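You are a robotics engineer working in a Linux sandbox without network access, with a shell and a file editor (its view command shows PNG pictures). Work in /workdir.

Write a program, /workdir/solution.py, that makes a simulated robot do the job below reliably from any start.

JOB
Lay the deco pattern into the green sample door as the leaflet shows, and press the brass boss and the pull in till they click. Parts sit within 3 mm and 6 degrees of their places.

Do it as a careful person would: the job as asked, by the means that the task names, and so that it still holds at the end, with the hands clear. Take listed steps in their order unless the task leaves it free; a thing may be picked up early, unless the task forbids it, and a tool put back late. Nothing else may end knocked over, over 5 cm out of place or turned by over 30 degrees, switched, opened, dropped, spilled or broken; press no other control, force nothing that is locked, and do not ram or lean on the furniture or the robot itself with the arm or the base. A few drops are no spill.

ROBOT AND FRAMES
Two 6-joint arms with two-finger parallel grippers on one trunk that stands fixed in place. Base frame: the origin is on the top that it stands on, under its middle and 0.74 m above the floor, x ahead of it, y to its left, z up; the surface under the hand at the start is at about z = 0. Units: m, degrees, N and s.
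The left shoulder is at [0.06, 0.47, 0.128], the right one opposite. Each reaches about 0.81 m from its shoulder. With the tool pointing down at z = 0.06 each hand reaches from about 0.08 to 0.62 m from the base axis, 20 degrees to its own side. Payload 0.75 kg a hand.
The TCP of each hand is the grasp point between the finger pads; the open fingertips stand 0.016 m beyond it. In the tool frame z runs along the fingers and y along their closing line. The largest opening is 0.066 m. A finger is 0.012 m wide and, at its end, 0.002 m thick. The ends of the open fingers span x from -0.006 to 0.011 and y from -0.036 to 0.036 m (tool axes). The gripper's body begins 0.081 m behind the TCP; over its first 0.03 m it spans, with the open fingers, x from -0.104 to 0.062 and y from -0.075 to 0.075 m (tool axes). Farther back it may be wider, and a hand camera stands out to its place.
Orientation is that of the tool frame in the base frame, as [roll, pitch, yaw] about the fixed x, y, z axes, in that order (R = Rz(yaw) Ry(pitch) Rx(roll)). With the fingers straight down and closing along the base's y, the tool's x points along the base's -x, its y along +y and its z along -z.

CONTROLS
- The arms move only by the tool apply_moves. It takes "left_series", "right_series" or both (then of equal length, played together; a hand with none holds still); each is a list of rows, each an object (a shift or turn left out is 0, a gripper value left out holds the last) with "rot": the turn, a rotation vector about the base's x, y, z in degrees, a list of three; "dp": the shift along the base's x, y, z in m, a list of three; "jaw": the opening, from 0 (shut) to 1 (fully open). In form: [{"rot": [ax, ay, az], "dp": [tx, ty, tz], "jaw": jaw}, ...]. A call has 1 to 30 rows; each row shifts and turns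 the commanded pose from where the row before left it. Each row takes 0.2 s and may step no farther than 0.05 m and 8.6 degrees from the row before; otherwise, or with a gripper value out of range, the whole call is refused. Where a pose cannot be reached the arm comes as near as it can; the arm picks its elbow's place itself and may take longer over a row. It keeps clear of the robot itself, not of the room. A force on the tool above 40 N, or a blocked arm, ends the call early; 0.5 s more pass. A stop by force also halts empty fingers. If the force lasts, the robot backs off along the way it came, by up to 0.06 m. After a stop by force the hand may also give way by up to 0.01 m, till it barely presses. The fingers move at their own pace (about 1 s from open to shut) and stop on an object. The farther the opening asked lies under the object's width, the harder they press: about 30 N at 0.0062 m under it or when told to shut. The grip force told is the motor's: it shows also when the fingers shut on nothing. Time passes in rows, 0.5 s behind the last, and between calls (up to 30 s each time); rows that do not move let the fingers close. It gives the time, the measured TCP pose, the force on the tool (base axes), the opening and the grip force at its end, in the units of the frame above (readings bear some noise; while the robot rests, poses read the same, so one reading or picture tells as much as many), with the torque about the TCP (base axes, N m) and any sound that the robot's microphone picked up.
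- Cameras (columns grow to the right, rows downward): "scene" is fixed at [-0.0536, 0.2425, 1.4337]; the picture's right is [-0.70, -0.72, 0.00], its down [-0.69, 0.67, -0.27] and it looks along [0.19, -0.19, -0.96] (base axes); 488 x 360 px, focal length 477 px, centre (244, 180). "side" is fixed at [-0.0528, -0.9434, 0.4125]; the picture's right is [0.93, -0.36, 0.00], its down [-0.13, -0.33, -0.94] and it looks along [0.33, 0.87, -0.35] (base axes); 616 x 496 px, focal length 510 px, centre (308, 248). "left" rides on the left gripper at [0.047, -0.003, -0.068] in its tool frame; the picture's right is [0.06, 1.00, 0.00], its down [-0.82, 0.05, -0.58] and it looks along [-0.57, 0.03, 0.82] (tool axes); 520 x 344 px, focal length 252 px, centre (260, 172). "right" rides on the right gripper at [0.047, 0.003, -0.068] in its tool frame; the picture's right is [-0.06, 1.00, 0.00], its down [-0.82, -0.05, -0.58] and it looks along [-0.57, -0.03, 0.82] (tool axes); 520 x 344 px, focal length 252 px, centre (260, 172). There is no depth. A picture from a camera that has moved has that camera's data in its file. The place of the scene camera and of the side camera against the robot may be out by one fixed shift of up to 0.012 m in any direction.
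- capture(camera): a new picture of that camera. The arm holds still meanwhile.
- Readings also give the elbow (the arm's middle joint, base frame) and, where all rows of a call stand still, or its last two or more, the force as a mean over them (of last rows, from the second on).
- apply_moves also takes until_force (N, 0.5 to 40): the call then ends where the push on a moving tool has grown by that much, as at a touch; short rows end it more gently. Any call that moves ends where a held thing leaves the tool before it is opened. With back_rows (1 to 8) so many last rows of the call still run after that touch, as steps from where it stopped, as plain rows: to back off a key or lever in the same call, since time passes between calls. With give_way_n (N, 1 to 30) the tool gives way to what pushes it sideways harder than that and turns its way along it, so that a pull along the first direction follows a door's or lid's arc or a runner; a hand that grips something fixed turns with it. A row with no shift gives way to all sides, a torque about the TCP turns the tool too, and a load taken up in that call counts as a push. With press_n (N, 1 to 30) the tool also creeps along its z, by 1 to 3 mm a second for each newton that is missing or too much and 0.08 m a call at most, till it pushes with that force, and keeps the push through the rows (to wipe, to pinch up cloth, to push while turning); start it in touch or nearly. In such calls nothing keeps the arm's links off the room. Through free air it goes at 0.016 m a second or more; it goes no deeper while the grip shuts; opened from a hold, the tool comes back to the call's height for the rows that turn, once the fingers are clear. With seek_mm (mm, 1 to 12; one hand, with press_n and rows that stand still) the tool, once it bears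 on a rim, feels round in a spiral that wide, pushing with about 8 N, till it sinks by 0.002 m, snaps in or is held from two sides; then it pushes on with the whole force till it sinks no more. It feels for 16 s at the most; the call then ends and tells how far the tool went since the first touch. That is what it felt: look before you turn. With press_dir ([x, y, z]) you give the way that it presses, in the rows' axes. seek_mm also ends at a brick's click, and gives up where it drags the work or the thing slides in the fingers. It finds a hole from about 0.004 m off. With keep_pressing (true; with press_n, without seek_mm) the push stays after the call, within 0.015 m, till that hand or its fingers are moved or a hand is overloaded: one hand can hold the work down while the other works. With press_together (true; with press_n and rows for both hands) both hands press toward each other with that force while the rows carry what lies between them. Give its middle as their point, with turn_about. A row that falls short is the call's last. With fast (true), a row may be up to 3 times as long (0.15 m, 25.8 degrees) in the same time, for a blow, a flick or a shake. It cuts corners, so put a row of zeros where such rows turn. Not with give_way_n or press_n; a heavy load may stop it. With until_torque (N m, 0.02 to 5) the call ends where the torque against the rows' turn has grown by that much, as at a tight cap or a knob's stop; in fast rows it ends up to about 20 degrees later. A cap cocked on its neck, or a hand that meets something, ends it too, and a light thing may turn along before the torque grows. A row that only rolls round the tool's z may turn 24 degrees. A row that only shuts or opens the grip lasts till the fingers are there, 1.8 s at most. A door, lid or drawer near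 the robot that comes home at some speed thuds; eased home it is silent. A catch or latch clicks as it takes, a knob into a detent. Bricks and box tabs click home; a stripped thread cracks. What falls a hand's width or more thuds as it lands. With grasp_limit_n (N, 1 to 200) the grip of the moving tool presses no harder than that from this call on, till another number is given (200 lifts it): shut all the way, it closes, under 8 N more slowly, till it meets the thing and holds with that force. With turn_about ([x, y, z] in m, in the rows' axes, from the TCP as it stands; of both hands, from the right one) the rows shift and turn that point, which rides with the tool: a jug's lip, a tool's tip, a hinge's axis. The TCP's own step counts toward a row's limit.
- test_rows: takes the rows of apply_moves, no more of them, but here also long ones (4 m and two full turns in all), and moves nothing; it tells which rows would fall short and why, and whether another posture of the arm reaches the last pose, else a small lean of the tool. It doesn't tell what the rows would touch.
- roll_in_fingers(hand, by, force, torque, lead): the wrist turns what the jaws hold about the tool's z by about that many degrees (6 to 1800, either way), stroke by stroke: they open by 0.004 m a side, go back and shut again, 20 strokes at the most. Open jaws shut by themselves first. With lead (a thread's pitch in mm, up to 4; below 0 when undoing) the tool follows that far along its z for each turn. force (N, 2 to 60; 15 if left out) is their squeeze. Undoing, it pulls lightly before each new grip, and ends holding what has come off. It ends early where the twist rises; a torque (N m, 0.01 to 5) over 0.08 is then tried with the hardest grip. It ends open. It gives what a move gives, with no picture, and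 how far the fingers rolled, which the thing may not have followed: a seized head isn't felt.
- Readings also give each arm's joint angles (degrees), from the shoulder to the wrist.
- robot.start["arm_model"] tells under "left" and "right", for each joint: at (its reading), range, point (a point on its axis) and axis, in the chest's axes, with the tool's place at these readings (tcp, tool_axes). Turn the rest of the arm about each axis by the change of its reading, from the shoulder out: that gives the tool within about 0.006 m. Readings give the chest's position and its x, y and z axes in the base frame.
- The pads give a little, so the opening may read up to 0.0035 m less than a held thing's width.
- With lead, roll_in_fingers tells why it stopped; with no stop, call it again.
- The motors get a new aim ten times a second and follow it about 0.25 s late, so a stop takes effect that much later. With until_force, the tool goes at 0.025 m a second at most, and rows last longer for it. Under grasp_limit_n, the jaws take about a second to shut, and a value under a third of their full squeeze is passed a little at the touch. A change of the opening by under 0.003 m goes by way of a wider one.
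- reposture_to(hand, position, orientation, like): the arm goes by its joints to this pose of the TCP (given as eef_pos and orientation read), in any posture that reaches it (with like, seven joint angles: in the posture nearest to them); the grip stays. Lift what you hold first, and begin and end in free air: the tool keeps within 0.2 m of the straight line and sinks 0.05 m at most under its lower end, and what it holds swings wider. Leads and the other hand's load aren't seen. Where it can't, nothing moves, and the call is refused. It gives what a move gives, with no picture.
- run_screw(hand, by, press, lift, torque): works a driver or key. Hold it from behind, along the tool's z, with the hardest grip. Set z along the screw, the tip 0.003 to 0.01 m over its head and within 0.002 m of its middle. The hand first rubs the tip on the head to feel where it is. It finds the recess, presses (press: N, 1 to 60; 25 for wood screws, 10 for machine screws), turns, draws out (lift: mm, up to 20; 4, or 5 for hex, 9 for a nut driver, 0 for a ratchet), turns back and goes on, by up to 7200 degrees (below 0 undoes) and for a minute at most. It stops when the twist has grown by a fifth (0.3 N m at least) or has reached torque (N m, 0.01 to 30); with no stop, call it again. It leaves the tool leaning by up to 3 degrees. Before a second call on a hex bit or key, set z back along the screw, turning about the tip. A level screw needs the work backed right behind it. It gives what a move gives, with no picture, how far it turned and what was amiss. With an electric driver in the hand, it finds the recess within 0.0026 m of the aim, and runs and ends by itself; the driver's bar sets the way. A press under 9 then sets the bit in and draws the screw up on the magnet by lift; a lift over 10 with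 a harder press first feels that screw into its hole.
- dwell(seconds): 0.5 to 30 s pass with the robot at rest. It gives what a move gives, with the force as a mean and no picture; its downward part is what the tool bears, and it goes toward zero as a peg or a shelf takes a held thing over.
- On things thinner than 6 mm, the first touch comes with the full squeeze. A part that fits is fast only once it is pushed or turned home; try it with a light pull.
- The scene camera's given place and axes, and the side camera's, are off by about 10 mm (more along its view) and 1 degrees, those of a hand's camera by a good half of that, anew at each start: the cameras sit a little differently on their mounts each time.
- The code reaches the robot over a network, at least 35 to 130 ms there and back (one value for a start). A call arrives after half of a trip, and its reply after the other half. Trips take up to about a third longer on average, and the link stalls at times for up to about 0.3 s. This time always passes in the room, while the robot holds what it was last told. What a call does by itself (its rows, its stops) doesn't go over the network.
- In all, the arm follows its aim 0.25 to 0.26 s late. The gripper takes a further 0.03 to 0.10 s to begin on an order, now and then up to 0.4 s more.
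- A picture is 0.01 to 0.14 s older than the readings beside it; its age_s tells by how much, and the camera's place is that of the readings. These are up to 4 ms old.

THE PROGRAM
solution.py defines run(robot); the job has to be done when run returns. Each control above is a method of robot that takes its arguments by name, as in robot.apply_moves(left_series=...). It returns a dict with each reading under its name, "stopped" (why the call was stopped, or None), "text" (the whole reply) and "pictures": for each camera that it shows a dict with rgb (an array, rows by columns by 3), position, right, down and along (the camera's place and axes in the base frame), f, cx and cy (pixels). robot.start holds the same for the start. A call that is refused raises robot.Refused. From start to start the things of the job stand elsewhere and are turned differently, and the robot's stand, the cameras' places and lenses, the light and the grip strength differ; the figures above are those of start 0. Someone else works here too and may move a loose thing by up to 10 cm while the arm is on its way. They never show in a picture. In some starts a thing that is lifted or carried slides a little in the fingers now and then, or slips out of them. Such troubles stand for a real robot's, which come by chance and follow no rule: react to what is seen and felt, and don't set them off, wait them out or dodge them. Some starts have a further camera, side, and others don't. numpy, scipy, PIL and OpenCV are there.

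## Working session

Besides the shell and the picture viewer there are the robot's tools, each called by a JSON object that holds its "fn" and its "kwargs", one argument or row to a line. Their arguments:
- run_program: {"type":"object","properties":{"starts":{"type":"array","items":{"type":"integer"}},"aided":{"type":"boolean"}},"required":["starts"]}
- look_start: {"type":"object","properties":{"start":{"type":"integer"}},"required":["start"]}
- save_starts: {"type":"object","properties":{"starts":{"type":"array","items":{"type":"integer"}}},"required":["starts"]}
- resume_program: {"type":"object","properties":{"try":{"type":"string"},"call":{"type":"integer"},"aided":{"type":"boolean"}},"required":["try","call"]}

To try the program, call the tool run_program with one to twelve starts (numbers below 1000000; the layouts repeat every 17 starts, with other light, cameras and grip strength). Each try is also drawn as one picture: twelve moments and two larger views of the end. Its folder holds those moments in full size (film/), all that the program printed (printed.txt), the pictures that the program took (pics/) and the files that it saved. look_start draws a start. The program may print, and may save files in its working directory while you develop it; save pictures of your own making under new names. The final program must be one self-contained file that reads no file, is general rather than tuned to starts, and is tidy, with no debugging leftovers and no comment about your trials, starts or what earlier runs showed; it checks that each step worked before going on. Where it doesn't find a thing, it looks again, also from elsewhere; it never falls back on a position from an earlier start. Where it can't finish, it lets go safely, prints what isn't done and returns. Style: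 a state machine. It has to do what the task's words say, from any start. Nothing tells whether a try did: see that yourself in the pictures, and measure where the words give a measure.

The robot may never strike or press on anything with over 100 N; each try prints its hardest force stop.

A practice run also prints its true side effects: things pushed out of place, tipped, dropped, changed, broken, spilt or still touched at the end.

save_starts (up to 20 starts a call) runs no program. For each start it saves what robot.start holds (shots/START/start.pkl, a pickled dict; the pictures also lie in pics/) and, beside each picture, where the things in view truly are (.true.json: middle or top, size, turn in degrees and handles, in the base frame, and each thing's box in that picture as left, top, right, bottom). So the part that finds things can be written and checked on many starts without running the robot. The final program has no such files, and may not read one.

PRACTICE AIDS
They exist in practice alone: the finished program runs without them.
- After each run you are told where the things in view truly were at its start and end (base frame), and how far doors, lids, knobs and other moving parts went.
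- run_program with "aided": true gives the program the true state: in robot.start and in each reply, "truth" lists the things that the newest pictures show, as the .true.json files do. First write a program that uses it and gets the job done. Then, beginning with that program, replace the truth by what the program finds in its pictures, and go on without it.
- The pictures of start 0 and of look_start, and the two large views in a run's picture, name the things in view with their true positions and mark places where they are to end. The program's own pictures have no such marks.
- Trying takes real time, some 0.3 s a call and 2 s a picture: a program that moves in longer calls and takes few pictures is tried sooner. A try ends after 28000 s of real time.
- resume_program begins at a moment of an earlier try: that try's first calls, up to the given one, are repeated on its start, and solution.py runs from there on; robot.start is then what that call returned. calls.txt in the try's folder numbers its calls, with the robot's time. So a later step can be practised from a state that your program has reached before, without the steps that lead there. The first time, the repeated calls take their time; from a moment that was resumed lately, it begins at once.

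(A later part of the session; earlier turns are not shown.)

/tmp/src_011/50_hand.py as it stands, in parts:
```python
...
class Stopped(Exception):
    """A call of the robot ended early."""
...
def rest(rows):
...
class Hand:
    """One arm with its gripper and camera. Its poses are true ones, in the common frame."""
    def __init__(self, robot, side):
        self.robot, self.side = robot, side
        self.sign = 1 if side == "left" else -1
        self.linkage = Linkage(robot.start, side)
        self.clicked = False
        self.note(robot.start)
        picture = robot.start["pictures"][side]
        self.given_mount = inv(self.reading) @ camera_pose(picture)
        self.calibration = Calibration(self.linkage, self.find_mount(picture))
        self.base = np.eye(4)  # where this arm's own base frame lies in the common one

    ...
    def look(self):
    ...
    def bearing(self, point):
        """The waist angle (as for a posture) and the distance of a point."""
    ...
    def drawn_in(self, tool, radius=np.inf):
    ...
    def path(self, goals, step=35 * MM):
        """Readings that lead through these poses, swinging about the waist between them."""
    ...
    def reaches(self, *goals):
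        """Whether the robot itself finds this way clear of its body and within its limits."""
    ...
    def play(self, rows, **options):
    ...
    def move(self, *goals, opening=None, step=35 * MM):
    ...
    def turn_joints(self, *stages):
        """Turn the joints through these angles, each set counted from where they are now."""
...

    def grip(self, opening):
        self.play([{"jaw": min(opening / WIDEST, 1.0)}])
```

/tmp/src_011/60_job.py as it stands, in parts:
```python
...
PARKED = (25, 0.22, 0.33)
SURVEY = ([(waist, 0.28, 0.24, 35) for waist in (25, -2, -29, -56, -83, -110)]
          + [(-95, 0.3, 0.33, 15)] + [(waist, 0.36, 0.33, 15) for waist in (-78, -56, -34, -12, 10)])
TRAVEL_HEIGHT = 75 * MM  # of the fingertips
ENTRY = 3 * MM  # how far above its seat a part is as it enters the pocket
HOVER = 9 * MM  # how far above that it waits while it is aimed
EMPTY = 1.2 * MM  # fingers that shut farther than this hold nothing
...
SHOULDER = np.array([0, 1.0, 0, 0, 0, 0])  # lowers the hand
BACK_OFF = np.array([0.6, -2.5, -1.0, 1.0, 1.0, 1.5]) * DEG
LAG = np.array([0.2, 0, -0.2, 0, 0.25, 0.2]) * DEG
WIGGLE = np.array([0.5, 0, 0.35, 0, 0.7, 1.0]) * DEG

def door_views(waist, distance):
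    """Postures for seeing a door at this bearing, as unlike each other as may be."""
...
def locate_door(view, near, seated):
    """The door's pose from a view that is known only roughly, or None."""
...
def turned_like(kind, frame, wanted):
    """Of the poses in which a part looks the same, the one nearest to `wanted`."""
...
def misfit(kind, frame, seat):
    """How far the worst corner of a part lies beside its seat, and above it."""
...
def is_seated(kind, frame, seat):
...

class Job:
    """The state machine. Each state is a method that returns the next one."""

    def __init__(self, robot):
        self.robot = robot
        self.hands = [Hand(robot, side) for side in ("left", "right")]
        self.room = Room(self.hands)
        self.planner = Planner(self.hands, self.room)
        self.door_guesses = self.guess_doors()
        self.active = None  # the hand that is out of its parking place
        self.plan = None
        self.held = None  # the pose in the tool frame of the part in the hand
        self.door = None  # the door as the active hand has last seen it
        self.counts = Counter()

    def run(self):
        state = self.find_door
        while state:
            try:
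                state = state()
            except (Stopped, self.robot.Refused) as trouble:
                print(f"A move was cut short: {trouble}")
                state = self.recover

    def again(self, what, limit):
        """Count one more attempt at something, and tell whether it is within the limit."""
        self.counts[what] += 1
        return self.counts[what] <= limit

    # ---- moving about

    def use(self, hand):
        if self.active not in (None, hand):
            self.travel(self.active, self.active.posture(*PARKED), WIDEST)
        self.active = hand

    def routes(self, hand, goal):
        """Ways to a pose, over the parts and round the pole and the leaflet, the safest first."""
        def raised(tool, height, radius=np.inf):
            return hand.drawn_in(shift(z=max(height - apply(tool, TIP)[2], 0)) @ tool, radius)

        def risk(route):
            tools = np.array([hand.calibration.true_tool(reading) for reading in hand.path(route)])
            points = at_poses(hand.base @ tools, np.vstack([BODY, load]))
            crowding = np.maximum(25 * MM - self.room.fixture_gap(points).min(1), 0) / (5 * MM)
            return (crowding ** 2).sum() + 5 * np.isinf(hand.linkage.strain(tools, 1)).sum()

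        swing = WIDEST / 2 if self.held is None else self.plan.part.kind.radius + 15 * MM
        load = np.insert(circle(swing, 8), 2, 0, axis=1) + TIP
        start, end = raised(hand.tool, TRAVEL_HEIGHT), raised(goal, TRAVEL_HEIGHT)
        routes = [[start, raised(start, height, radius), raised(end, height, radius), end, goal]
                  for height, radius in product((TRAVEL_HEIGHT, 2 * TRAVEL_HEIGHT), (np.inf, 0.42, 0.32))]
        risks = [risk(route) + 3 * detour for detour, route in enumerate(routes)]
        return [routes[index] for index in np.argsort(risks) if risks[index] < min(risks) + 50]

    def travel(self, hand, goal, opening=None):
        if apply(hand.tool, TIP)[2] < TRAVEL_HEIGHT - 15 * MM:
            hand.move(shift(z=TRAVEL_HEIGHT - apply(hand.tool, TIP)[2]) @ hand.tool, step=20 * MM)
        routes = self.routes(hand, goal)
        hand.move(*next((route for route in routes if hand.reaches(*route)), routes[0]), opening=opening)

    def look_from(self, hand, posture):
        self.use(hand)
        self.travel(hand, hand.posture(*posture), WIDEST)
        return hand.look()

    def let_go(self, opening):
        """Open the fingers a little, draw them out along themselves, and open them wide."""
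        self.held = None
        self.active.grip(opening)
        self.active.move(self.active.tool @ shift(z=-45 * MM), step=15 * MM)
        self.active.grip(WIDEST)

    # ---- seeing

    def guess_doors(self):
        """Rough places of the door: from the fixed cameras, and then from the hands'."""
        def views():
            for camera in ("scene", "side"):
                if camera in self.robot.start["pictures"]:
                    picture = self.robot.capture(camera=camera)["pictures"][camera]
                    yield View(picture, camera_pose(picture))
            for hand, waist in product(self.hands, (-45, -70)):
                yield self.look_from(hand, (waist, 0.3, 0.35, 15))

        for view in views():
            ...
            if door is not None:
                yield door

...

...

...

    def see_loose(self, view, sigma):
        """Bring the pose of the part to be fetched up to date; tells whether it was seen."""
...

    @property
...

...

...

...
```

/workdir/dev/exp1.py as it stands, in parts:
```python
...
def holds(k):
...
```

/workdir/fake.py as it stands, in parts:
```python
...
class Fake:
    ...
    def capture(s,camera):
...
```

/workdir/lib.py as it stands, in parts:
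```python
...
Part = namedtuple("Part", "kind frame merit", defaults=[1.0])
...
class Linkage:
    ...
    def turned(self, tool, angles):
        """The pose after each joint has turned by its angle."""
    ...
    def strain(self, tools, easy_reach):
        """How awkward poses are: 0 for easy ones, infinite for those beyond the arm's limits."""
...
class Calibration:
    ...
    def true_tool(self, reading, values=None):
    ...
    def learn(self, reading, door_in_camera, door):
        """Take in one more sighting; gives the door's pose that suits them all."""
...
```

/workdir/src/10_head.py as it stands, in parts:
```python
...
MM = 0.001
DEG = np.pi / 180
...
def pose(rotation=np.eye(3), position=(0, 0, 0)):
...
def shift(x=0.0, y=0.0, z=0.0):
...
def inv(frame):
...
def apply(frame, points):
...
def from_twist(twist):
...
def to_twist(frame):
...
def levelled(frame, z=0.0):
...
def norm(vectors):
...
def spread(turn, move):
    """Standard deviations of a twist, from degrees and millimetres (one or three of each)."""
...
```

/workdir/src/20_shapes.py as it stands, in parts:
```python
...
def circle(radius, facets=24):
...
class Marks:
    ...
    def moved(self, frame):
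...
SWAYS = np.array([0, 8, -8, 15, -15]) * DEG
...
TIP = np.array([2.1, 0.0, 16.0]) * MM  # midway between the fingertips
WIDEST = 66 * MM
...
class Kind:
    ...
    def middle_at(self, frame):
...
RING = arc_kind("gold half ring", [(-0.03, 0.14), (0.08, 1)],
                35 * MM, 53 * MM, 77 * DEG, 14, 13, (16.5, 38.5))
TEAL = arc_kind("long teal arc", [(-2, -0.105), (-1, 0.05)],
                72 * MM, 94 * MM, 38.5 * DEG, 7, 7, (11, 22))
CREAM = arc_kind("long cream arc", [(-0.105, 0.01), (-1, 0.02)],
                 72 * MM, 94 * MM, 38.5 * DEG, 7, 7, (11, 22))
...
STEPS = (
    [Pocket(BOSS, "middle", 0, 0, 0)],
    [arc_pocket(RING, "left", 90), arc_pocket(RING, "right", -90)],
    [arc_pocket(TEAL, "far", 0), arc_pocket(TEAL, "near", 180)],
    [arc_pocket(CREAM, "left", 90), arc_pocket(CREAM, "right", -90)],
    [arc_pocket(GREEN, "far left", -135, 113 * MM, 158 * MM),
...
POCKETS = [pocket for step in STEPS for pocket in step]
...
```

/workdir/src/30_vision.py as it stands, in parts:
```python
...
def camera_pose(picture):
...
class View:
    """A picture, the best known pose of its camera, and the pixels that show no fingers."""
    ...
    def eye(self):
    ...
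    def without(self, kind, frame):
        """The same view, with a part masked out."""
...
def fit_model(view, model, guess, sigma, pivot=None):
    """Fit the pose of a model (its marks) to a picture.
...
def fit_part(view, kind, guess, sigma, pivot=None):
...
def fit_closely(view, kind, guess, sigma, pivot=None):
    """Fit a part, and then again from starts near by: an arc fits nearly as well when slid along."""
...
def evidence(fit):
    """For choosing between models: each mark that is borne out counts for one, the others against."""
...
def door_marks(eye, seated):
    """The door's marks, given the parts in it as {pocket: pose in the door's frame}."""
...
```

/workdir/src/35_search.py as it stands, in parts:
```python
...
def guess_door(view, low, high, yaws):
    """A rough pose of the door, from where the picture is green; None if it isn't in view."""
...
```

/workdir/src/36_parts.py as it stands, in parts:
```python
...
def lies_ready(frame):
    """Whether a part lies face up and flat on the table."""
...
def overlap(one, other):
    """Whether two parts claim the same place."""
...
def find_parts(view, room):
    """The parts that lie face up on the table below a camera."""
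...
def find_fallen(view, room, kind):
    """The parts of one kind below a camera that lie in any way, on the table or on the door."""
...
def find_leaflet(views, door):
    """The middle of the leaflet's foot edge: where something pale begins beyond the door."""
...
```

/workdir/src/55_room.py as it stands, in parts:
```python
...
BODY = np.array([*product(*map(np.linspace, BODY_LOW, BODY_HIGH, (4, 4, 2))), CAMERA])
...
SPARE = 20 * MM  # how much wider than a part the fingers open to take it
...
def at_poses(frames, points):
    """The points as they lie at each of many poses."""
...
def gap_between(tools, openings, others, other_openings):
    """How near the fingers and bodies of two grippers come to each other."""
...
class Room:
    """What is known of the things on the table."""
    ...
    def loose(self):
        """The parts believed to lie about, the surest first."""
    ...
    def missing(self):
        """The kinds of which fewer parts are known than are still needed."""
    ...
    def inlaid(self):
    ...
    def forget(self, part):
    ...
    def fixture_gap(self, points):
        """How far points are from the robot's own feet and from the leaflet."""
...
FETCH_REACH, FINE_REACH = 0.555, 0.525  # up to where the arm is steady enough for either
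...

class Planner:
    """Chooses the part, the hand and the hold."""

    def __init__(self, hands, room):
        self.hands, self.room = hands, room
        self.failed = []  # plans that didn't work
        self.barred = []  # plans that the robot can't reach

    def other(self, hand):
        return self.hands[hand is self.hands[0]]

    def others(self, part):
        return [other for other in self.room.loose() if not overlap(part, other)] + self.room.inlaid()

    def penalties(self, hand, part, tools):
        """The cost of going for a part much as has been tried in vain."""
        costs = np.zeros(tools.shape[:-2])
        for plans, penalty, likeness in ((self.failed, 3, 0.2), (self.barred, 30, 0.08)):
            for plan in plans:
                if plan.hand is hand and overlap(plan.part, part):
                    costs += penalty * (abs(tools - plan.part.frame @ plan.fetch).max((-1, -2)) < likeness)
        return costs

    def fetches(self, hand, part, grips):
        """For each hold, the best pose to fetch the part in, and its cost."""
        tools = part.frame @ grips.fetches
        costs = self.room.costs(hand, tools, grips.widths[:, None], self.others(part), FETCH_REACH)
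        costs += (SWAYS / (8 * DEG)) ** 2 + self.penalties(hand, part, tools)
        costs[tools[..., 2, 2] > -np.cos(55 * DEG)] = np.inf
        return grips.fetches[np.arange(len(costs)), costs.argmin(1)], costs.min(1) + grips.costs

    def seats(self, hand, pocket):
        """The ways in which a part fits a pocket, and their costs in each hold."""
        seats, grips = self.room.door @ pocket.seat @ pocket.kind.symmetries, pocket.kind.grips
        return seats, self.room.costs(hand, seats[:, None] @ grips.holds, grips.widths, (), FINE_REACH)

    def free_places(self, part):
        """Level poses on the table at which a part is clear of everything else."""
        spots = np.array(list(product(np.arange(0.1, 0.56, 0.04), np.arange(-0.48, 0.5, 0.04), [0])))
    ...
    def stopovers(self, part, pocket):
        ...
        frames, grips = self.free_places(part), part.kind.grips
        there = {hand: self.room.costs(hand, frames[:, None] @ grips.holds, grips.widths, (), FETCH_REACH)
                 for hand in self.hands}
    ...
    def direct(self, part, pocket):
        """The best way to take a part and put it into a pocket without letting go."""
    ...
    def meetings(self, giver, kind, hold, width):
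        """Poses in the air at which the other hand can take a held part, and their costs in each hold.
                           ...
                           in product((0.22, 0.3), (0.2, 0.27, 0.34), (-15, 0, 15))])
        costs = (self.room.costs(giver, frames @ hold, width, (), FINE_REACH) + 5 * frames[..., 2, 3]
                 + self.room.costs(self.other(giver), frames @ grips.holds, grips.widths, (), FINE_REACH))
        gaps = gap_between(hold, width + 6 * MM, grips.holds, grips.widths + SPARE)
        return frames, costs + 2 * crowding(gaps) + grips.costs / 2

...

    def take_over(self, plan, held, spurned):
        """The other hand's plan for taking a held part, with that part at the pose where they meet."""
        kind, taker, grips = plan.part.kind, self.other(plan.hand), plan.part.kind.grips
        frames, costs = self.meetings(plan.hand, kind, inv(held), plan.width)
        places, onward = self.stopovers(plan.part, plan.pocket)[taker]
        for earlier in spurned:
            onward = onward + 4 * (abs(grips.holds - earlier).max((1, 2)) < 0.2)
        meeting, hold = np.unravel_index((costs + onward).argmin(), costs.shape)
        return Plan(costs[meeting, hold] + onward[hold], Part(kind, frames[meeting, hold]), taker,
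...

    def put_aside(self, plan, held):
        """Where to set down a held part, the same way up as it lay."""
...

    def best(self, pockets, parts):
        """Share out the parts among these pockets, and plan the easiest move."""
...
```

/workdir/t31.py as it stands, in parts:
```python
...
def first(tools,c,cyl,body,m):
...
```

```bash
cd /workdir && python - <<'E'
p='src/55_room.py';s=open(p).read()
a=s.index('class Planner:');b=s.index('    def free_places')
s=s[:a]+'''class Planner:
    """Chooses the part, the hand and the hold."""

    def __init__(self, hands, room):
        self.hands, self.room = hands, room
        self.shunned = []  # (hand, pose of its tool, penalty, how near counts as the same)

    def shun(self, hand, tool, out_of_reach=False):
        """Note that something didn't work with the tool at this pose."""
        self.shunned.append((hand, tool, 30, 0.08) if out_of_reach else (hand, tool, 3, 0.2))

    def other(self, hand):
        return self.hands[hand is self.hands[0]]

    def others(self, part):
        return [other for other in self.room.loose() if not overlap(part, other)] + self.room.inlaid()

    def costs(self, hand, tools, widths, parts=(), easy_reach=FINE_REACH):
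        costs = self.room.costs(hand, tools, widths, parts, easy_reach)
        for shunning, tool, penalty, likeness in self.shunned:
            if shunning is hand:
                costs += penalty * ((abs(tools - tool) * [1, 1, 1, 4]).max((-1, -2)) < likeness)
        return costs

    def fetches(self, hand, part, grips):
        """For each hold, the best pose to fetch the part in, and its cost."""
        tools = part.frame @ grips.fetches
        costs = self.costs(hand, tools, grips.widths[:, None], self.others(part), FETCH_REACH)
        costs += (SWAYS / (8 * DEG)) ** 2
        costs[tools[..., 2, 2] > -np.cos(55 * DEG)] = np.inf
        return grips.fetches[np.arange(len(costs)), costs.argmin(1)], costs.min(1) + grips.costs

    def seats(self, hand, pocket):
        """The ways in which a part fits a pocket, and their costs in each hold."""
        seats, grips = self.room.door @ pocket.seat @ pocket.kind.symmetries, pocket.kind.grips
        return seats, self.costs(hand, seats[:, None] @ grips.holds, grips.widths)

'''+s[b:]
s=s.replace("there = {hand: self.room.costs(hand,","there = {hand: self.costs(hand,")
s=s.replace('''        costs = (self.room.costs(giver, frames @ hold, width, (), FINE_REACH) + 5 * frames[..., 2, 3]
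                 + self.room.costs(self.other(giver), frames @ grips.holds, grips.widths, (), FINE_REACH))
        gaps = gap_between(hold, width + 6 * MM, grips.holds, grips.widths + SPARE)
''','''        costs = (self.costs(giver, frames @ hold, width) + 5 * frames[..., 2, 3]
                 + self.costs(self.other(giver), frames @ grips.holds, grips.widths))
        costs[:, grips.holds[:, :3, 2] @ hold[:3, 2] < -0.9] = np.inf
        gaps = gap_between(hold, np.array(width + 6 * MM), grips.holds, grips.widths + SPARE)
''')
s=s.replace("def take_over(self, plan, held, spurned):","def take_over(self, plan):")
s=s.replace("self.meetings(plan.hand, kind, inv(held), plan.width)","self.meetings(plan.hand, kind, inv(plan.hand.held), plan.width)")
s=s.replace('''        for earlier in spurned:
            onward = onward + 4 * (abs(grips.holds - earlier).max((1, 2)) < 0.2)
''','')
a=s.index('    def put_aside');b=s.index('    def best(')
s=s[:a]+'''    def put_aside(self, plan):
        """Where to set down a held part, the same way up as it lay."""
        kind, frame = plan.part.kind, plan.part.frame
        x, y, _ = kind.middle_at(frame)
        frames = self.free_places(plan.part) @ shift(-x, -y, -apply(frame, kind.corners)[:, 2].min()) @ frame
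        costs = self.costs(plan.hand, frames @ inv(plan.hand.held), plan.width)
        return frames[(np.minimum(costs, 50) + norm(frames[:, :2, 3] - (x, y))).argmin()]

    def review(self, pocket):
        """A plan for looking closely at a part in its pocket."""
        part = Part(pocket.kind, self.room.door @ pocket.seat)
        return self.direct(part, pocket)

'''+s[b:]
s=s.replace('''    def review(self, pocket):
        """A plan for looking closely at a part in its pocket."""
        part = Part(pocket.kind, self.room.door @ pocket.seat)
        return self.direct(part, pocket)

''','')
open(p,'w').write(s)

p='src/50_hand.py';s=open(p).read()
s=s.replace("        self.clicked = False\n","        self.clicked = False\n        self.parked = False\n        self.held = None  # the pose in the tool frame of the part in the fingers\n",1)
s=s.replace('''    def grip(self, opening):
        self.play([{"jaw": min(opening / WIDEST, 1.0)}])
''','''    def grip(self, opening):
        self.play([{"jaw": min(opening / WIDEST, 1.0)}])

    def draw_back(self, distance):
        self.move(self.tool @ shift(z=-distance), step=15 * MM)

    def let_go(self, spare):
        self.held = None
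        self.grip(self.opening + spare)
''')
open(p,'w').write(s)

p='src/60_job.py';s=open(p).read()
a=s.index('class Job:')
head=s[:a]
head=head.replace("WIGGLE = np","LIFT = -5 * DEG * SHOULDER\nWIGGLE = np")
head+='''def see_loose(view, part, doubt=1):
    """Fit a part that is about to be taken."""
    sigma = spread([0.5, 0.5, 1.5], 2) if lies_ready(part.frame) else doubt * spread(1.5, 2.2)
    fit = fit_closely(view, part.kind, part.frame, sigma, shift(*part.kind.middle_at(part.frame)))
    return fit._replace(frame=turned_like(part.kind, fit.frame, part.frame))


def identify(view, part):
    """The pose of a part that is seen from near by, whichever way its face is turned; or None."""
    fit = see_loose(view, part, doubt=3)
    over = see_loose(view, Part(part.kind, fit.frame @ part.kind.flip), doubt=2)
    if evidence(over) > evidence(fit) + 4:
        fit = over
    return fit.frame if fit.quality > 0.55 else None


def has_moved(part, frame):
    return norm(apply(frame, part.kind.corners) - apply(part.frame, part.kind.corners)).max() > 15 * MM


'''
body='''class Job:
    """The state machine. Each state is a method that returns the next one."""

    def __init__(self, robot):
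        self.robot = robot
        self.hands = [Hand(robot, side) for side in ("left", "right")]
        self.room = Room(self.hands)
        self.planner = Planner(self.hands, self.room)
        self.door_guesses = self.guess_doors()
        self.plan = None
        self.giving = None  # while a part changes hands, the plan of the hand that has it
        self.door = None  # the door as the working hand has last seen it
        self.doubted = []  # pockets that need a closer look
        self.counts = Counter()

    def run(self):
        state = self.find_door
        while state:
            try:
                state = state()
            except (Stopped, self.robot.Refused) as trouble:
                print(f"Trouble: {trouble}")
                state = self.recover if self.again("troubles", PATIENCE + 10) else None
        empty = [pocket.name for pocket in POCKETS if pocket not in self.room.seated]
        print("Not done: " + ", ".join(empty) if empty else "The pattern is complete.")

    def again(self, what, limit):
        """Count one more attempt at something, and tell whether it is within the limit."""
        self.counts[what] += 1
        return self.counts[what] <= limit

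    # ---- moving about

    def park(self, but=None):
        for hand in self.hands:
            if hand is not but and not hand.parked:
                self.travel(hand, hand.posture(*PARKED), WIDEST)
                hand.parked = True

    def routes(self, hand, goal):
        """Ways to a pose, over the parts and round the pole and the leaflet, the safest first."""
        def raised(tool, height, radius=np.inf):
            return hand.drawn_in(shift(z=max(height - apply(tool, TIP)[2], 0)) @ tool, radius)

        def risk(route):
            tools = np.array([hand.calibration.true_tool(reading) for reading in hand.path(route)])
            points = at_poses(hand.base @ tools, np.vstack([BODY, load]))
            nearness = np.maximum(25 * MM - self.room.fixture_gap(points).min(1), 0) / (5 * MM)
            return (nearness ** 2).sum() + 5 * np.isinf(hand.linkage.strain(tools, 1)).sum()

        swing = WIDEST / 2 if hand.held is None else self.plan.part.kind.radius + 15 * MM
        load = np.insert(circle(swing, 8), 2, 0, axis=1) + TIP
        start, end = raised(hand.tool, TRAVEL_HEIGHT), raised(goal, TRAVEL_HEIGHT)
        routes = [[start, raised(start, height, radius), raised(end, height, radius), end, goal]
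                  for height, radius in product((TRAVEL_HEIGHT, 2 * TRAVEL_HEIGHT), (np.inf, 0.42, 0.32))]
        risks = [risk(route) + 3 * detour for detour, route in enumerate(routes)]
        return [routes[index] for index in np.argsort(risks) if risks[index] < min(risks) + 50]

    def travel(self, hand, goal, opening=None):
        hand.parked = False
        if apply(hand.tool, TIP)[2] < TRAVEL_HEIGHT - 15 * MM:
            hand.move(shift(z=TRAVEL_HEIGHT - apply(hand.tool, TIP)[2]) @ hand.tool, step=20 * MM)
        routes = self.routes(hand, goal)
        hand.move(*next((route for route in routes if hand.reaches(*route)), routes[0]), opening=opening)

    def can_reach(self, hand, tool, by_way_of):
        """Whether the arm gets to this pose; if it doesn't, the pose isn't planned again."""
        if any(hand.reaches(*route, tool @ shift(z=4 * MM)) for route in self.routes(hand, by_way_of)[:2]):
            return True
        self.planner.shun(hand, tool, out_of_reach=True)
        return False

    def look_from(self, hand, posture):
        self.park(but=hand)
        self.travel(hand, hand.posture(*posture), WIDEST if hand.held is None else None)
        return hand.look()

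    # ---- seeing

    def guess_doors(self):
        """Rough places of the door: from the fixed cameras, and then from the hands'."""
        def views():
            for camera in ("scene", "side"):
                if camera in self.robot.start["pictures"]:
                    picture = self.robot.capture(camera=camera)["pictures"][camera]
                    yield View(picture, camera_pose(picture))
            for hand, waist in product(self.hands, (-45, -70)):
                yield self.look_from(hand, (waist, 0.3, 0.35, 15))

        for view in views():
            door = guess_door(view, (0.05, -0.4), (0.6, 0.4), np.arange(-30, 31, 3) * DEG)
            if door is not None:
                yield door

    def overlook(self, hand):
        """A view of the whole door from above, and the door's pose in it or None."""
        room = self.room
        view = self.look_from(hand, door_views(*hand.bearing(room.door[:3, 3]))[0])
        return view, locate_door(view, room.door, room.seated)

    def see_door(self, view, doubt=1):
        """Bring the door's pose up to date from a close view; tells whether it was seen."""
        marks = door_marks(apply(inv(self.door), view.eye), self.room.seated)
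        fit = fit_model(view, marks, self.door, doubt * spread(0.7, 2.5), shift(*self.plan.hand.tool[:3, 3]))
        if fit.quality > 0.5:
            self.door = fit.frame
        return fit.quality > 0.5

    def see_held(self, view, doubt=1):
        """Bring the held part's pose up to date, allowing for its having slid in the fingers."""
        kind, hand = self.plan.part.kind, self.plan.hand
        guess, pivot = hand.tool @ hand.held, hand.tool @ shift(*TIP)
        fit = fit_part(view, kind, guess, spread([0.4, 0.7, 0.4], [0.5, 0.5, 0.7]), pivot)
        slid = fit_closely(view, kind, guess, spread([0.5, 6, 4], [5, 1, 4]), pivot)
        if slid.quality > fit.quality + 0.04 / doubt ** 2:
            fit = slid
        if fit.quality > 0.45:
            hand.held = inv(hand.tool) @ fit.frame
        return fit.quality > 0.45

    def see_both(self, doubt=1):
        """The held part's pose, with the door's brought up to date."""
        hand = self.plan.hand
        view = hand.look()
        if hand.opening < EMPTY or not self.see_held(view, doubt):
            raise Stopped("the part isn't where it was in the fingers")
        frame = hand.tool @ hand.held
        if not self.see_door(view.without(self.plan.part.kind, frame), doubt):
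            raise Stopped("the door isn't where it was")
        return frame

    def part_is_at(self, frame):
        self.plan = self.plan._replace(part=Part(self.plan.part.kind, frame))

    @property
    def fetch(self):
        return self.plan.part.frame @ self.plan.fetch

    @property
    def seat(self):
        return self.door @ inv(self.room.door) @ self.plan.goal

    # ---- fine moves

    def straddle(self):
        """Bring the open fingers round the part; tells whether it lies well between them."""
        hand, bias = self.plan.hand, np.zeros(3)
        for _ in range(3):
            for back, step in ((30 * MM, 35 * MM), (0, 15 * MM)):
                hand.move(shift(*-bias) @ self.fetch @ shift(z=-back),
                          opening=self.plan.width + SPARE, step=step)
                fit = see_loose(hand.look(), self.plan.part)
                if fit.quality < 0.55:
                    break
                self.part_is_at(fit.frame)
            miss = apply(hand.tool, TIP) - apply(self.fetch, TIP)
            off = miss @ self.plan.part.frame[:3, :3]
            if fit.quality >= 0.55 and norm(off[:2]) < 4.5 * MM and abs(off[2]) < 3 * MM:
                return True
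            hopeless = fit.quality < 0.55 or hand.fell_short
            hand.draw_back(70 * MM)
            if hopeless:
                break
            bias += 0.6 * miss
        self.planner.shun(hand, self.fetch)
        return False

    def shut(self):
        """Shut the fingers; tells whether they hold something as thick as the part."""
        plan, hand = self.plan, self.plan.hand
        slack = to_twist(inv(self.fetch) @ hand.tool) * [0, 1, 0, 1, 0, 1]
        hand.grip(0)
        if not 0.3 * plan.width < hand.opening < plan.width + 4 * MM:
            self.planner.shun(hand, self.fetch)
            hand.grip(max(hand.opening, plan.width) + SPARE)
            hand.draw_back(70 * MM)
            return False
        hand.held = inv(plan.hold @ from_twist(slack))
        return True

    def correction(self, frame):
        """For a held part: the joint angles that bring it to the pocket's mouth, how far off it
        would be if the shoulder alone lowered it, that angle, and the shoulder's lever."""
        hand, kind = self.plan.hand, self.plan.part.kind
        mouth = turned_like(kind, self.seat, frame) @ shift(z=ENTRY)
        tool = inv(hand.base) @ hand.tool
        slopes = np.transpose([
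            to_twist(inv(tool @ hand.held) @ hand.linkage.turned(tool, 1e-4 * axis) @ hand.held) / 1e-4
            for axis in np.eye(6)])
        wanted = to_twist(inv(frame) @ mouth)
        weights = 1 / np.r_[1 * DEG, 1 * DEG, 0.2 * MM / kind.radius, 0.2 * MM, 0.2 * MM, 0.2 * MM]
        angles = np.linalg.lstsq(np.vstack([weights[:, None] * slopes, np.diag(1 - SHOULDER) / (2 * DEG)]),
                                 np.r_[weights * wanted, np.zeros(6)], rcond=None)[0]
        drop = wanted[5] / slopes[5, 1]
        left = wanted - drop * slopes[:, 1]
        return angles, norm(left[3:5]) + abs(left[2]) * kind.radius, drop, -slopes[5, 1]

    def creep(self, angles):
        """Turn the joints by these angles, lifting first and arriving from the usual side."""
        self.plan.hand.turn_joints(SHOULDER * (min(angles[1], 0) + BACK_OFF[1]), angles + BACK_OFF,
                                   angles + BACK_OFF, angles + BACK_OFF / 3, angles)

    def rub(self, angles):
        """Slide the part on the pocket's rim by these joint angles, and wiggle it there."""
        turns = np.linspace(0, 2.5, 21)[:, None] * 2 * np.pi * [1, 0, 1, 0, 1, 1.6]
        sizes = WIGGLE * np.interp(range(21), (0, 6, 12, 20), (0.4, 1, 1, 0.4))[:, None]
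        circling = sizes * np.sin(turns + np.pi / 2 * np.array([0, 0, 1, 0, 1, 0]))
        self.plan.hand.turn_joints(*(angles + LAG + circling), angles + LAG)

    def is_home(self, frame):
        kind = self.plan.part.kind
        return kind.clicks and self.plan.hand.clicked or is_seated(kind, frame, self.seat)

    # ---- states: getting to know the room

    def find_door(self):
        self.park()
        self.room.door = next(self.door_guesses, None)
        if self.room.door is None:
            print("The door wasn't found.")
            return self.finish
        return self.calibrate

    def calibrate(self):
        """Learn each arm's errors from views of the door, and agree on where the door is."""
        doors = []
        for hand in self.hands:
            door = self.room.door
            hand.calibration.sightings.clear()
            for posture in door_views(*hand.bearing(door[:3, 3])):
                view = self.look_from(hand, posture)
                seen = locate_door(view, door, {})
                if seen is not None:
                    door = hand.calibration.learn(hand.reading, inv(view.frame) @ seen, door)
            if len(hand.calibration.sightings) < 3:
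                return self.find_door
            doors.append(door)
        self.room.door = levelled(np.mean(doors, axis=0))
        for hand, door in zip(self.hands, doors):
            hand.base = self.room.door @ inv(door)
        return self.survey

    def survey(self):
        """Look over the whole table, each time from other angles."""
        room = self.room
        lost = room.missing() if self.counts["surveys"] else []
        offset = 8 * (self.counts["surveys"] % 3)
        views = [self.look_from(hand, (waist + offset, *others))
                 for hand in self.hands[::-1] for waist, *others in SURVEY]
        self.counts["surveys"] += 1
        if room.leaflet is None:
            room.leaflet = find_leaflet(views, room.door)
        room.sightings = [part for view in views for part in find_parts(view, room)]
        for kind, view in product(lost, views):
            room.sightings += find_fallen(view, room, kind)
        return self.choose

    # ---- states: fetching a part

    def choose(self):
        room = self.room
        if self.counts["troubles"] > PATIENCE:
            return self.finish
        for number, step in enumerate(STEPS):
            pockets = [pocket for pocket in step if pocket not in room.seated]
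            if not pockets or not self.again(("plans", number), 25 + 10 * len(step)):
                continue
            if step[0].kind in room.missing() and self.again(("searches", number), 2):
                return self.survey
            parts = [part for part in room.loose() if part.kind is step[0].kind]
            if parts:
                self.plan = self.planner.best(pockets, parts)
                room.tried.append(self.plan.part)
                return self.approach if np.isfinite(self.plan.cost) else self.look_around
        return self.inspect

    def approach(self):
        """Look at the part from above; plan anew if it doesn't lie as was thought."""
        room, hand, part = self.room, self.plan.hand, self.plan.part
        self.park(but=hand)
        if not self.can_reach(hand, self.fetch, self.fetch @ STAND_OFF):
            return self.choose
        self.travel(hand, self.fetch @ STAND_OFF, WIDEST)
        view = hand.look()
        found = find_parts(view, room)
        room.sightings += found
        room.forget(part)
        here = next((other for other in found if overlap(part, other) and lies_ready(part.frame)), part)
        frame = identify(view, here._replace(frame=turned_like(here.kind, here.frame, part.frame)))
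        if frame is None:
            return self.look_around
        room.sightings.append(Part(here.kind, levelled(frame) if lies_ready(frame) else frame))
        if here.kind is not part.kind or has_moved(part, frame):
            return self.choose
        self.part_is_at(frame)
        return self.grasp

    def look_around(self):
        """The part isn't as it was thought to be: look for it round about, lying in any way."""
        room, part = self.room, self.plan.part
        print(f"Looking for the {part.kind.name}.")
        room.forget(part)
        hand = min(self.hands, key=lambda hand: hand.bearing(part.frame[:3, 3])[1])
        waist, distance = hand.bearing(part.frame[:3, 3])
        for turn, lean in ((0, 20), (18, 25), (-18, 25)):
            view = self.look_from(hand, (waist + turn, np.clip(distance - 0.03, 0.18, 0.48), 0.28, lean))
            room.sightings += find_parts(view, room) + find_fallen(view, room, part.kind)
        return self.choose

    def grasp(self):
        if not (self.straddle() and self.shut()):
            return self.look_around
        self.counts["grasps"] += 1
        self.room.forget(self.plan.part)
        return self.carry

    def carry(self):
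        plan, hand = self.plan, self.plan.hand
        self.park(but=hand)
        if plan.goal is None:
            return self.offer
        self.travel(hand, shift(z=35 * MM) @ plan.goal @ inv(hand.held))
        self.door, hand.clicked = self.room.door, False
        return self.set_down if plan.relayed else self.insert

    # ---- states: turning a part face up

    def offer(self):
        """Hold the part out in the air, with its face toward the other hand."""
        hand, plan = self.plan.hand, self.planner.take_over(self.plan)
        if not np.isfinite(plan.cost) or not self.again(("offers", self.counts["grasps"]), 8):
            return self.put_back
        tool = plan.part.frame @ inv(hand.held)
        if not self.can_reach(hand, tool, tool):
            return self.offer
        self.travel(hand, tool)
        self.see_held(hand.look(), doubt=2)
        self.giving, self.plan = self.plan, plan
        self.part_is_at(hand.tool @ hand.held)
        return self.take

    def take(self):
        """Take the part out of the other hand."""
        hand, giver, part = self.plan.hand, self.giving.hand, self.plan.part
        if self.can_reach(hand, self.fetch, self.fetch @ STAND_OFF):
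            self.travel(hand, self.fetch @ STAND_OFF, WIDEST)
            frame = identify(hand.look(), part)
            if frame is None:
                self.planner.shun(hand, self.fetch)
            elif frame[:3, 2] @ part.frame[:3, 2] < 0:  # its plain side shows
                giver.held = giver.held @ part.kind.flip
            else:
                self.part_is_at(frame)
                if self.straddle() and self.shut():
                    self.giving = None
                    self.part_is_at(self.plan.goal)
                    giver.let_go(SPARE)
                    giver.draw_back(70 * MM)
                    return self.carry
        self.plan, self.giving = self.giving, None
        return self.carry

    def put_back(self):
        self.plan = self.plan._replace(goal=self.planner.put_aside(self.plan), relayed=True)
        return self.carry

    def set_down(self):
        hand, goal = self.plan.hand, self.plan.goal
        self.see_held(hand.look(), doubt=2)
        hand.move(shift(z=20 * MM) @ goal @ inv(hand.held))
        hand.move(shift(z=-2 * MM) @ goal @ inv(hand.held), step=10 * MM)
        self.room.sightings.append(Part(self.plan.part.kind, goal))
        hand.let_go(SPARE)
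        hand.turn_joints(LIFT)
        return self.choose

    # ---- states: laying a part in

    def insert(self):
        """Aim the part from just above its pocket, and lower it by the shoulder alone."""
        hand, kind = self.plan.hand, self.plan.part.kind
        frame = self.see_both(doubt=2)
        for _ in range(6):
            for aiming in range(7):
                angles, off, drop, lever = self.correction(frame)
                ready = aiming and off < (0.5 + 0.3 * aiming) * MM and 3 * MM < drop * lever < 2 * HOVER
                if ready:
                    break
                gain = 1 if off > 3 * MM or drop * lever > 2 * HOVER else 0.6
                self.creep(gain * (angles - SHOULDER * HOVER / lever))
                frame = self.see_both()
            if not ready:
                continue
            lowering = SHOULDER * (drop + (ENTRY + 3 * MM) / lever)
            hand.turn_joints(lowering / 2, lowering)
            frame = self.see_both()
            for _ in range(2):
                if not self.is_home(frame) and misfit(kind, frame, self.seat)[0] < 4.5 * MM:
                    self.rub(self.correction(frame)[0])
                    frame = self.see_both()
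            if self.is_home(frame):
                return self.press if kind.clicks else self.release
            self.creep(-lowering)
            frame = self.see_both()
        self.planner.shun(hand, self.plan.goal @ self.plan.hold)
        return self.put_back

    def press(self):
        """Press the part home; if the fingers slide down it, take it higher up."""
        hand = self.plan.hand
        for force in (10, 16, 20, 24):
            if not hand.clicked and force > 16:
                hand.grip(hand.opening + SPARE)
                hand.turn_joints(LIFT)
                hand.move(shift(z=2 * MM) @ self.seat @ self.plan.hold, step=10 * MM)
                hand.grip(0)
            if not hand.clicked:
                hand.play(rest(8), press_n=force, press_dir=[0, 0, -1])
        return self.release

    def release(self):
        """Open the fingers as wide as the neighbours allow, and lift them the way they came."""
        hand, pocket = self.plan.hand, self.plan.pocket
        self.room.seated[pocket] = pocket.seat @ shift(z=-0.5 * MM)
        hand.let_go((14 if pocket.kind in (RING, TEAL, CREAM) else 26) * MM)
        hand.turn_joints(LIFT / 2, LIFT * 1.3)
        return self.check

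    def check(self):
        """Look from close above whether the part lies in its pocket."""
        hand, kind, pocket = self.plan.hand, self.plan.part.kind, self.plan.pocket
        for back in (shift(z=-45 * MM), shift(12 * MM, 0, -55 * MM)):
            hand.move(self.seat @ self.plan.hold @ back, opening=WIDEST)
            view = hand.look()
            self.see_door(view.without(kind, self.seat))
            fit = fit_closely(view, kind, self.seat, spread(1.5, [1.5, 1.5, 2.5]))
            if hand.clicked if kind.clicks else fit.quality > 0.5 and is_seated(kind, fit.frame, self.seat):
                print(f"The {pocket.name} is in.")
                return self.choose
        print(f"The {pocket.name} isn't in yet.")
        del self.room.seated[pocket]
        self.room.sightings.append(Part(kind, see_loose(view, Part(kind, fit.frame), doubt=4).frame))
        return self.choose

    # ---- states: trouble, and the end

    def recover(self):
        """Find out whether the hand still has its part, and go on from there."""
        if self.giving:
            self.plan.hand.let_go(SPARE)
            self.plan.hand.draw_back(70 * MM)
            self.plan, self.giving = self.giving, None
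        if self.plan is None or self.plan.hand.held is None:
            return self.choose if self.counts["surveys"] else self.find_door
        hand, kind = self.plan.hand, self.plan.part.kind
        hand.play(rest(2))
        if hand.opening < EMPTY:
            print(f"The {kind.name} has slipped out.")
            self.part_is_at(hand.tool @ hand.held)
            hand.held = None
            return self.look_around
        if kind.clicks and hand.clicked and not self.plan.relayed:
            return self.release
        retry = self.again(("carries", self.counts["grasps"]), 2) and self.counts["troubles"] <= PATIENCE
        return self.follow_door if retry else self.put_back

    def follow_door(self):
        """Allow for the door's having been moved."""
        if not self.plan.relayed:
            _, door = self.overlook(self.plan.hand)
            if door is not None and misfit(TEAL, door, self.room.door)[0] > 8 * MM:
                self.door = levelled(door)
                self.plan, self.room.door = self.plan._replace(goal=self.seat), self.door
        return self.carry

    def inspect(self):
        """Look over the door for parts that may have been knocked out of their pockets."""
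        room = self.room
        if not self.doubted and self.again("inspections", 1):
            self.doubted = [pocket for pocket in room.seated if not pocket.kind.clicks]
            for hand in self.hands:
                view, door = self.overlook(hand)
                if door is not None:
                    self.doubted = [pocket for pocket in self.doubted
                                    if not looks_seated(view, pocket.kind, door @ room.seated[pocket])]
        if not self.doubted:
            return self.finish
        pocket = self.doubted.pop()
        self.plan = self.planner.direct(Part(pocket.kind, room.door @ pocket.seat), pocket)
        self.park(but=self.plan.hand)
        self.travel(self.plan.hand, self.plan.goal @ self.plan.hold @ STAND_OFF, WIDEST)
        self.door = room.door
        return self.check

    def finish(self):
        self.park()


def run(robot):
    Job(robot).run()
'''
head=head.replace("def see_loose(",'''def looks_seated(view, kind, seat):
    """Whether a view from afar leaves no doubt that a part lies in its seat."""
    fit = fit_closely(view, kind, seat, spread(1.5, [1.5, 1.5, 0.5]))
    beside, above = misfit(kind, fit.frame, seat)
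    return fit.quality > 0.55 and fit.count > 40 and beside < 2 * MM and above < 3 * MM


def see_loose(''')
head=head.replace("ENTRY = 3 * MM","STAND_OFF = shift(10 * MM, 0, -80 * MM)  # from where a part is looked at before it is taken\nPATIENCE = 25  # troubles after which the job is given up\nENTRY = 3 * MM")
open(p,'w').write(head+body)
E
./build.sh; python -c "import lib"
```

```text
(no output)
```

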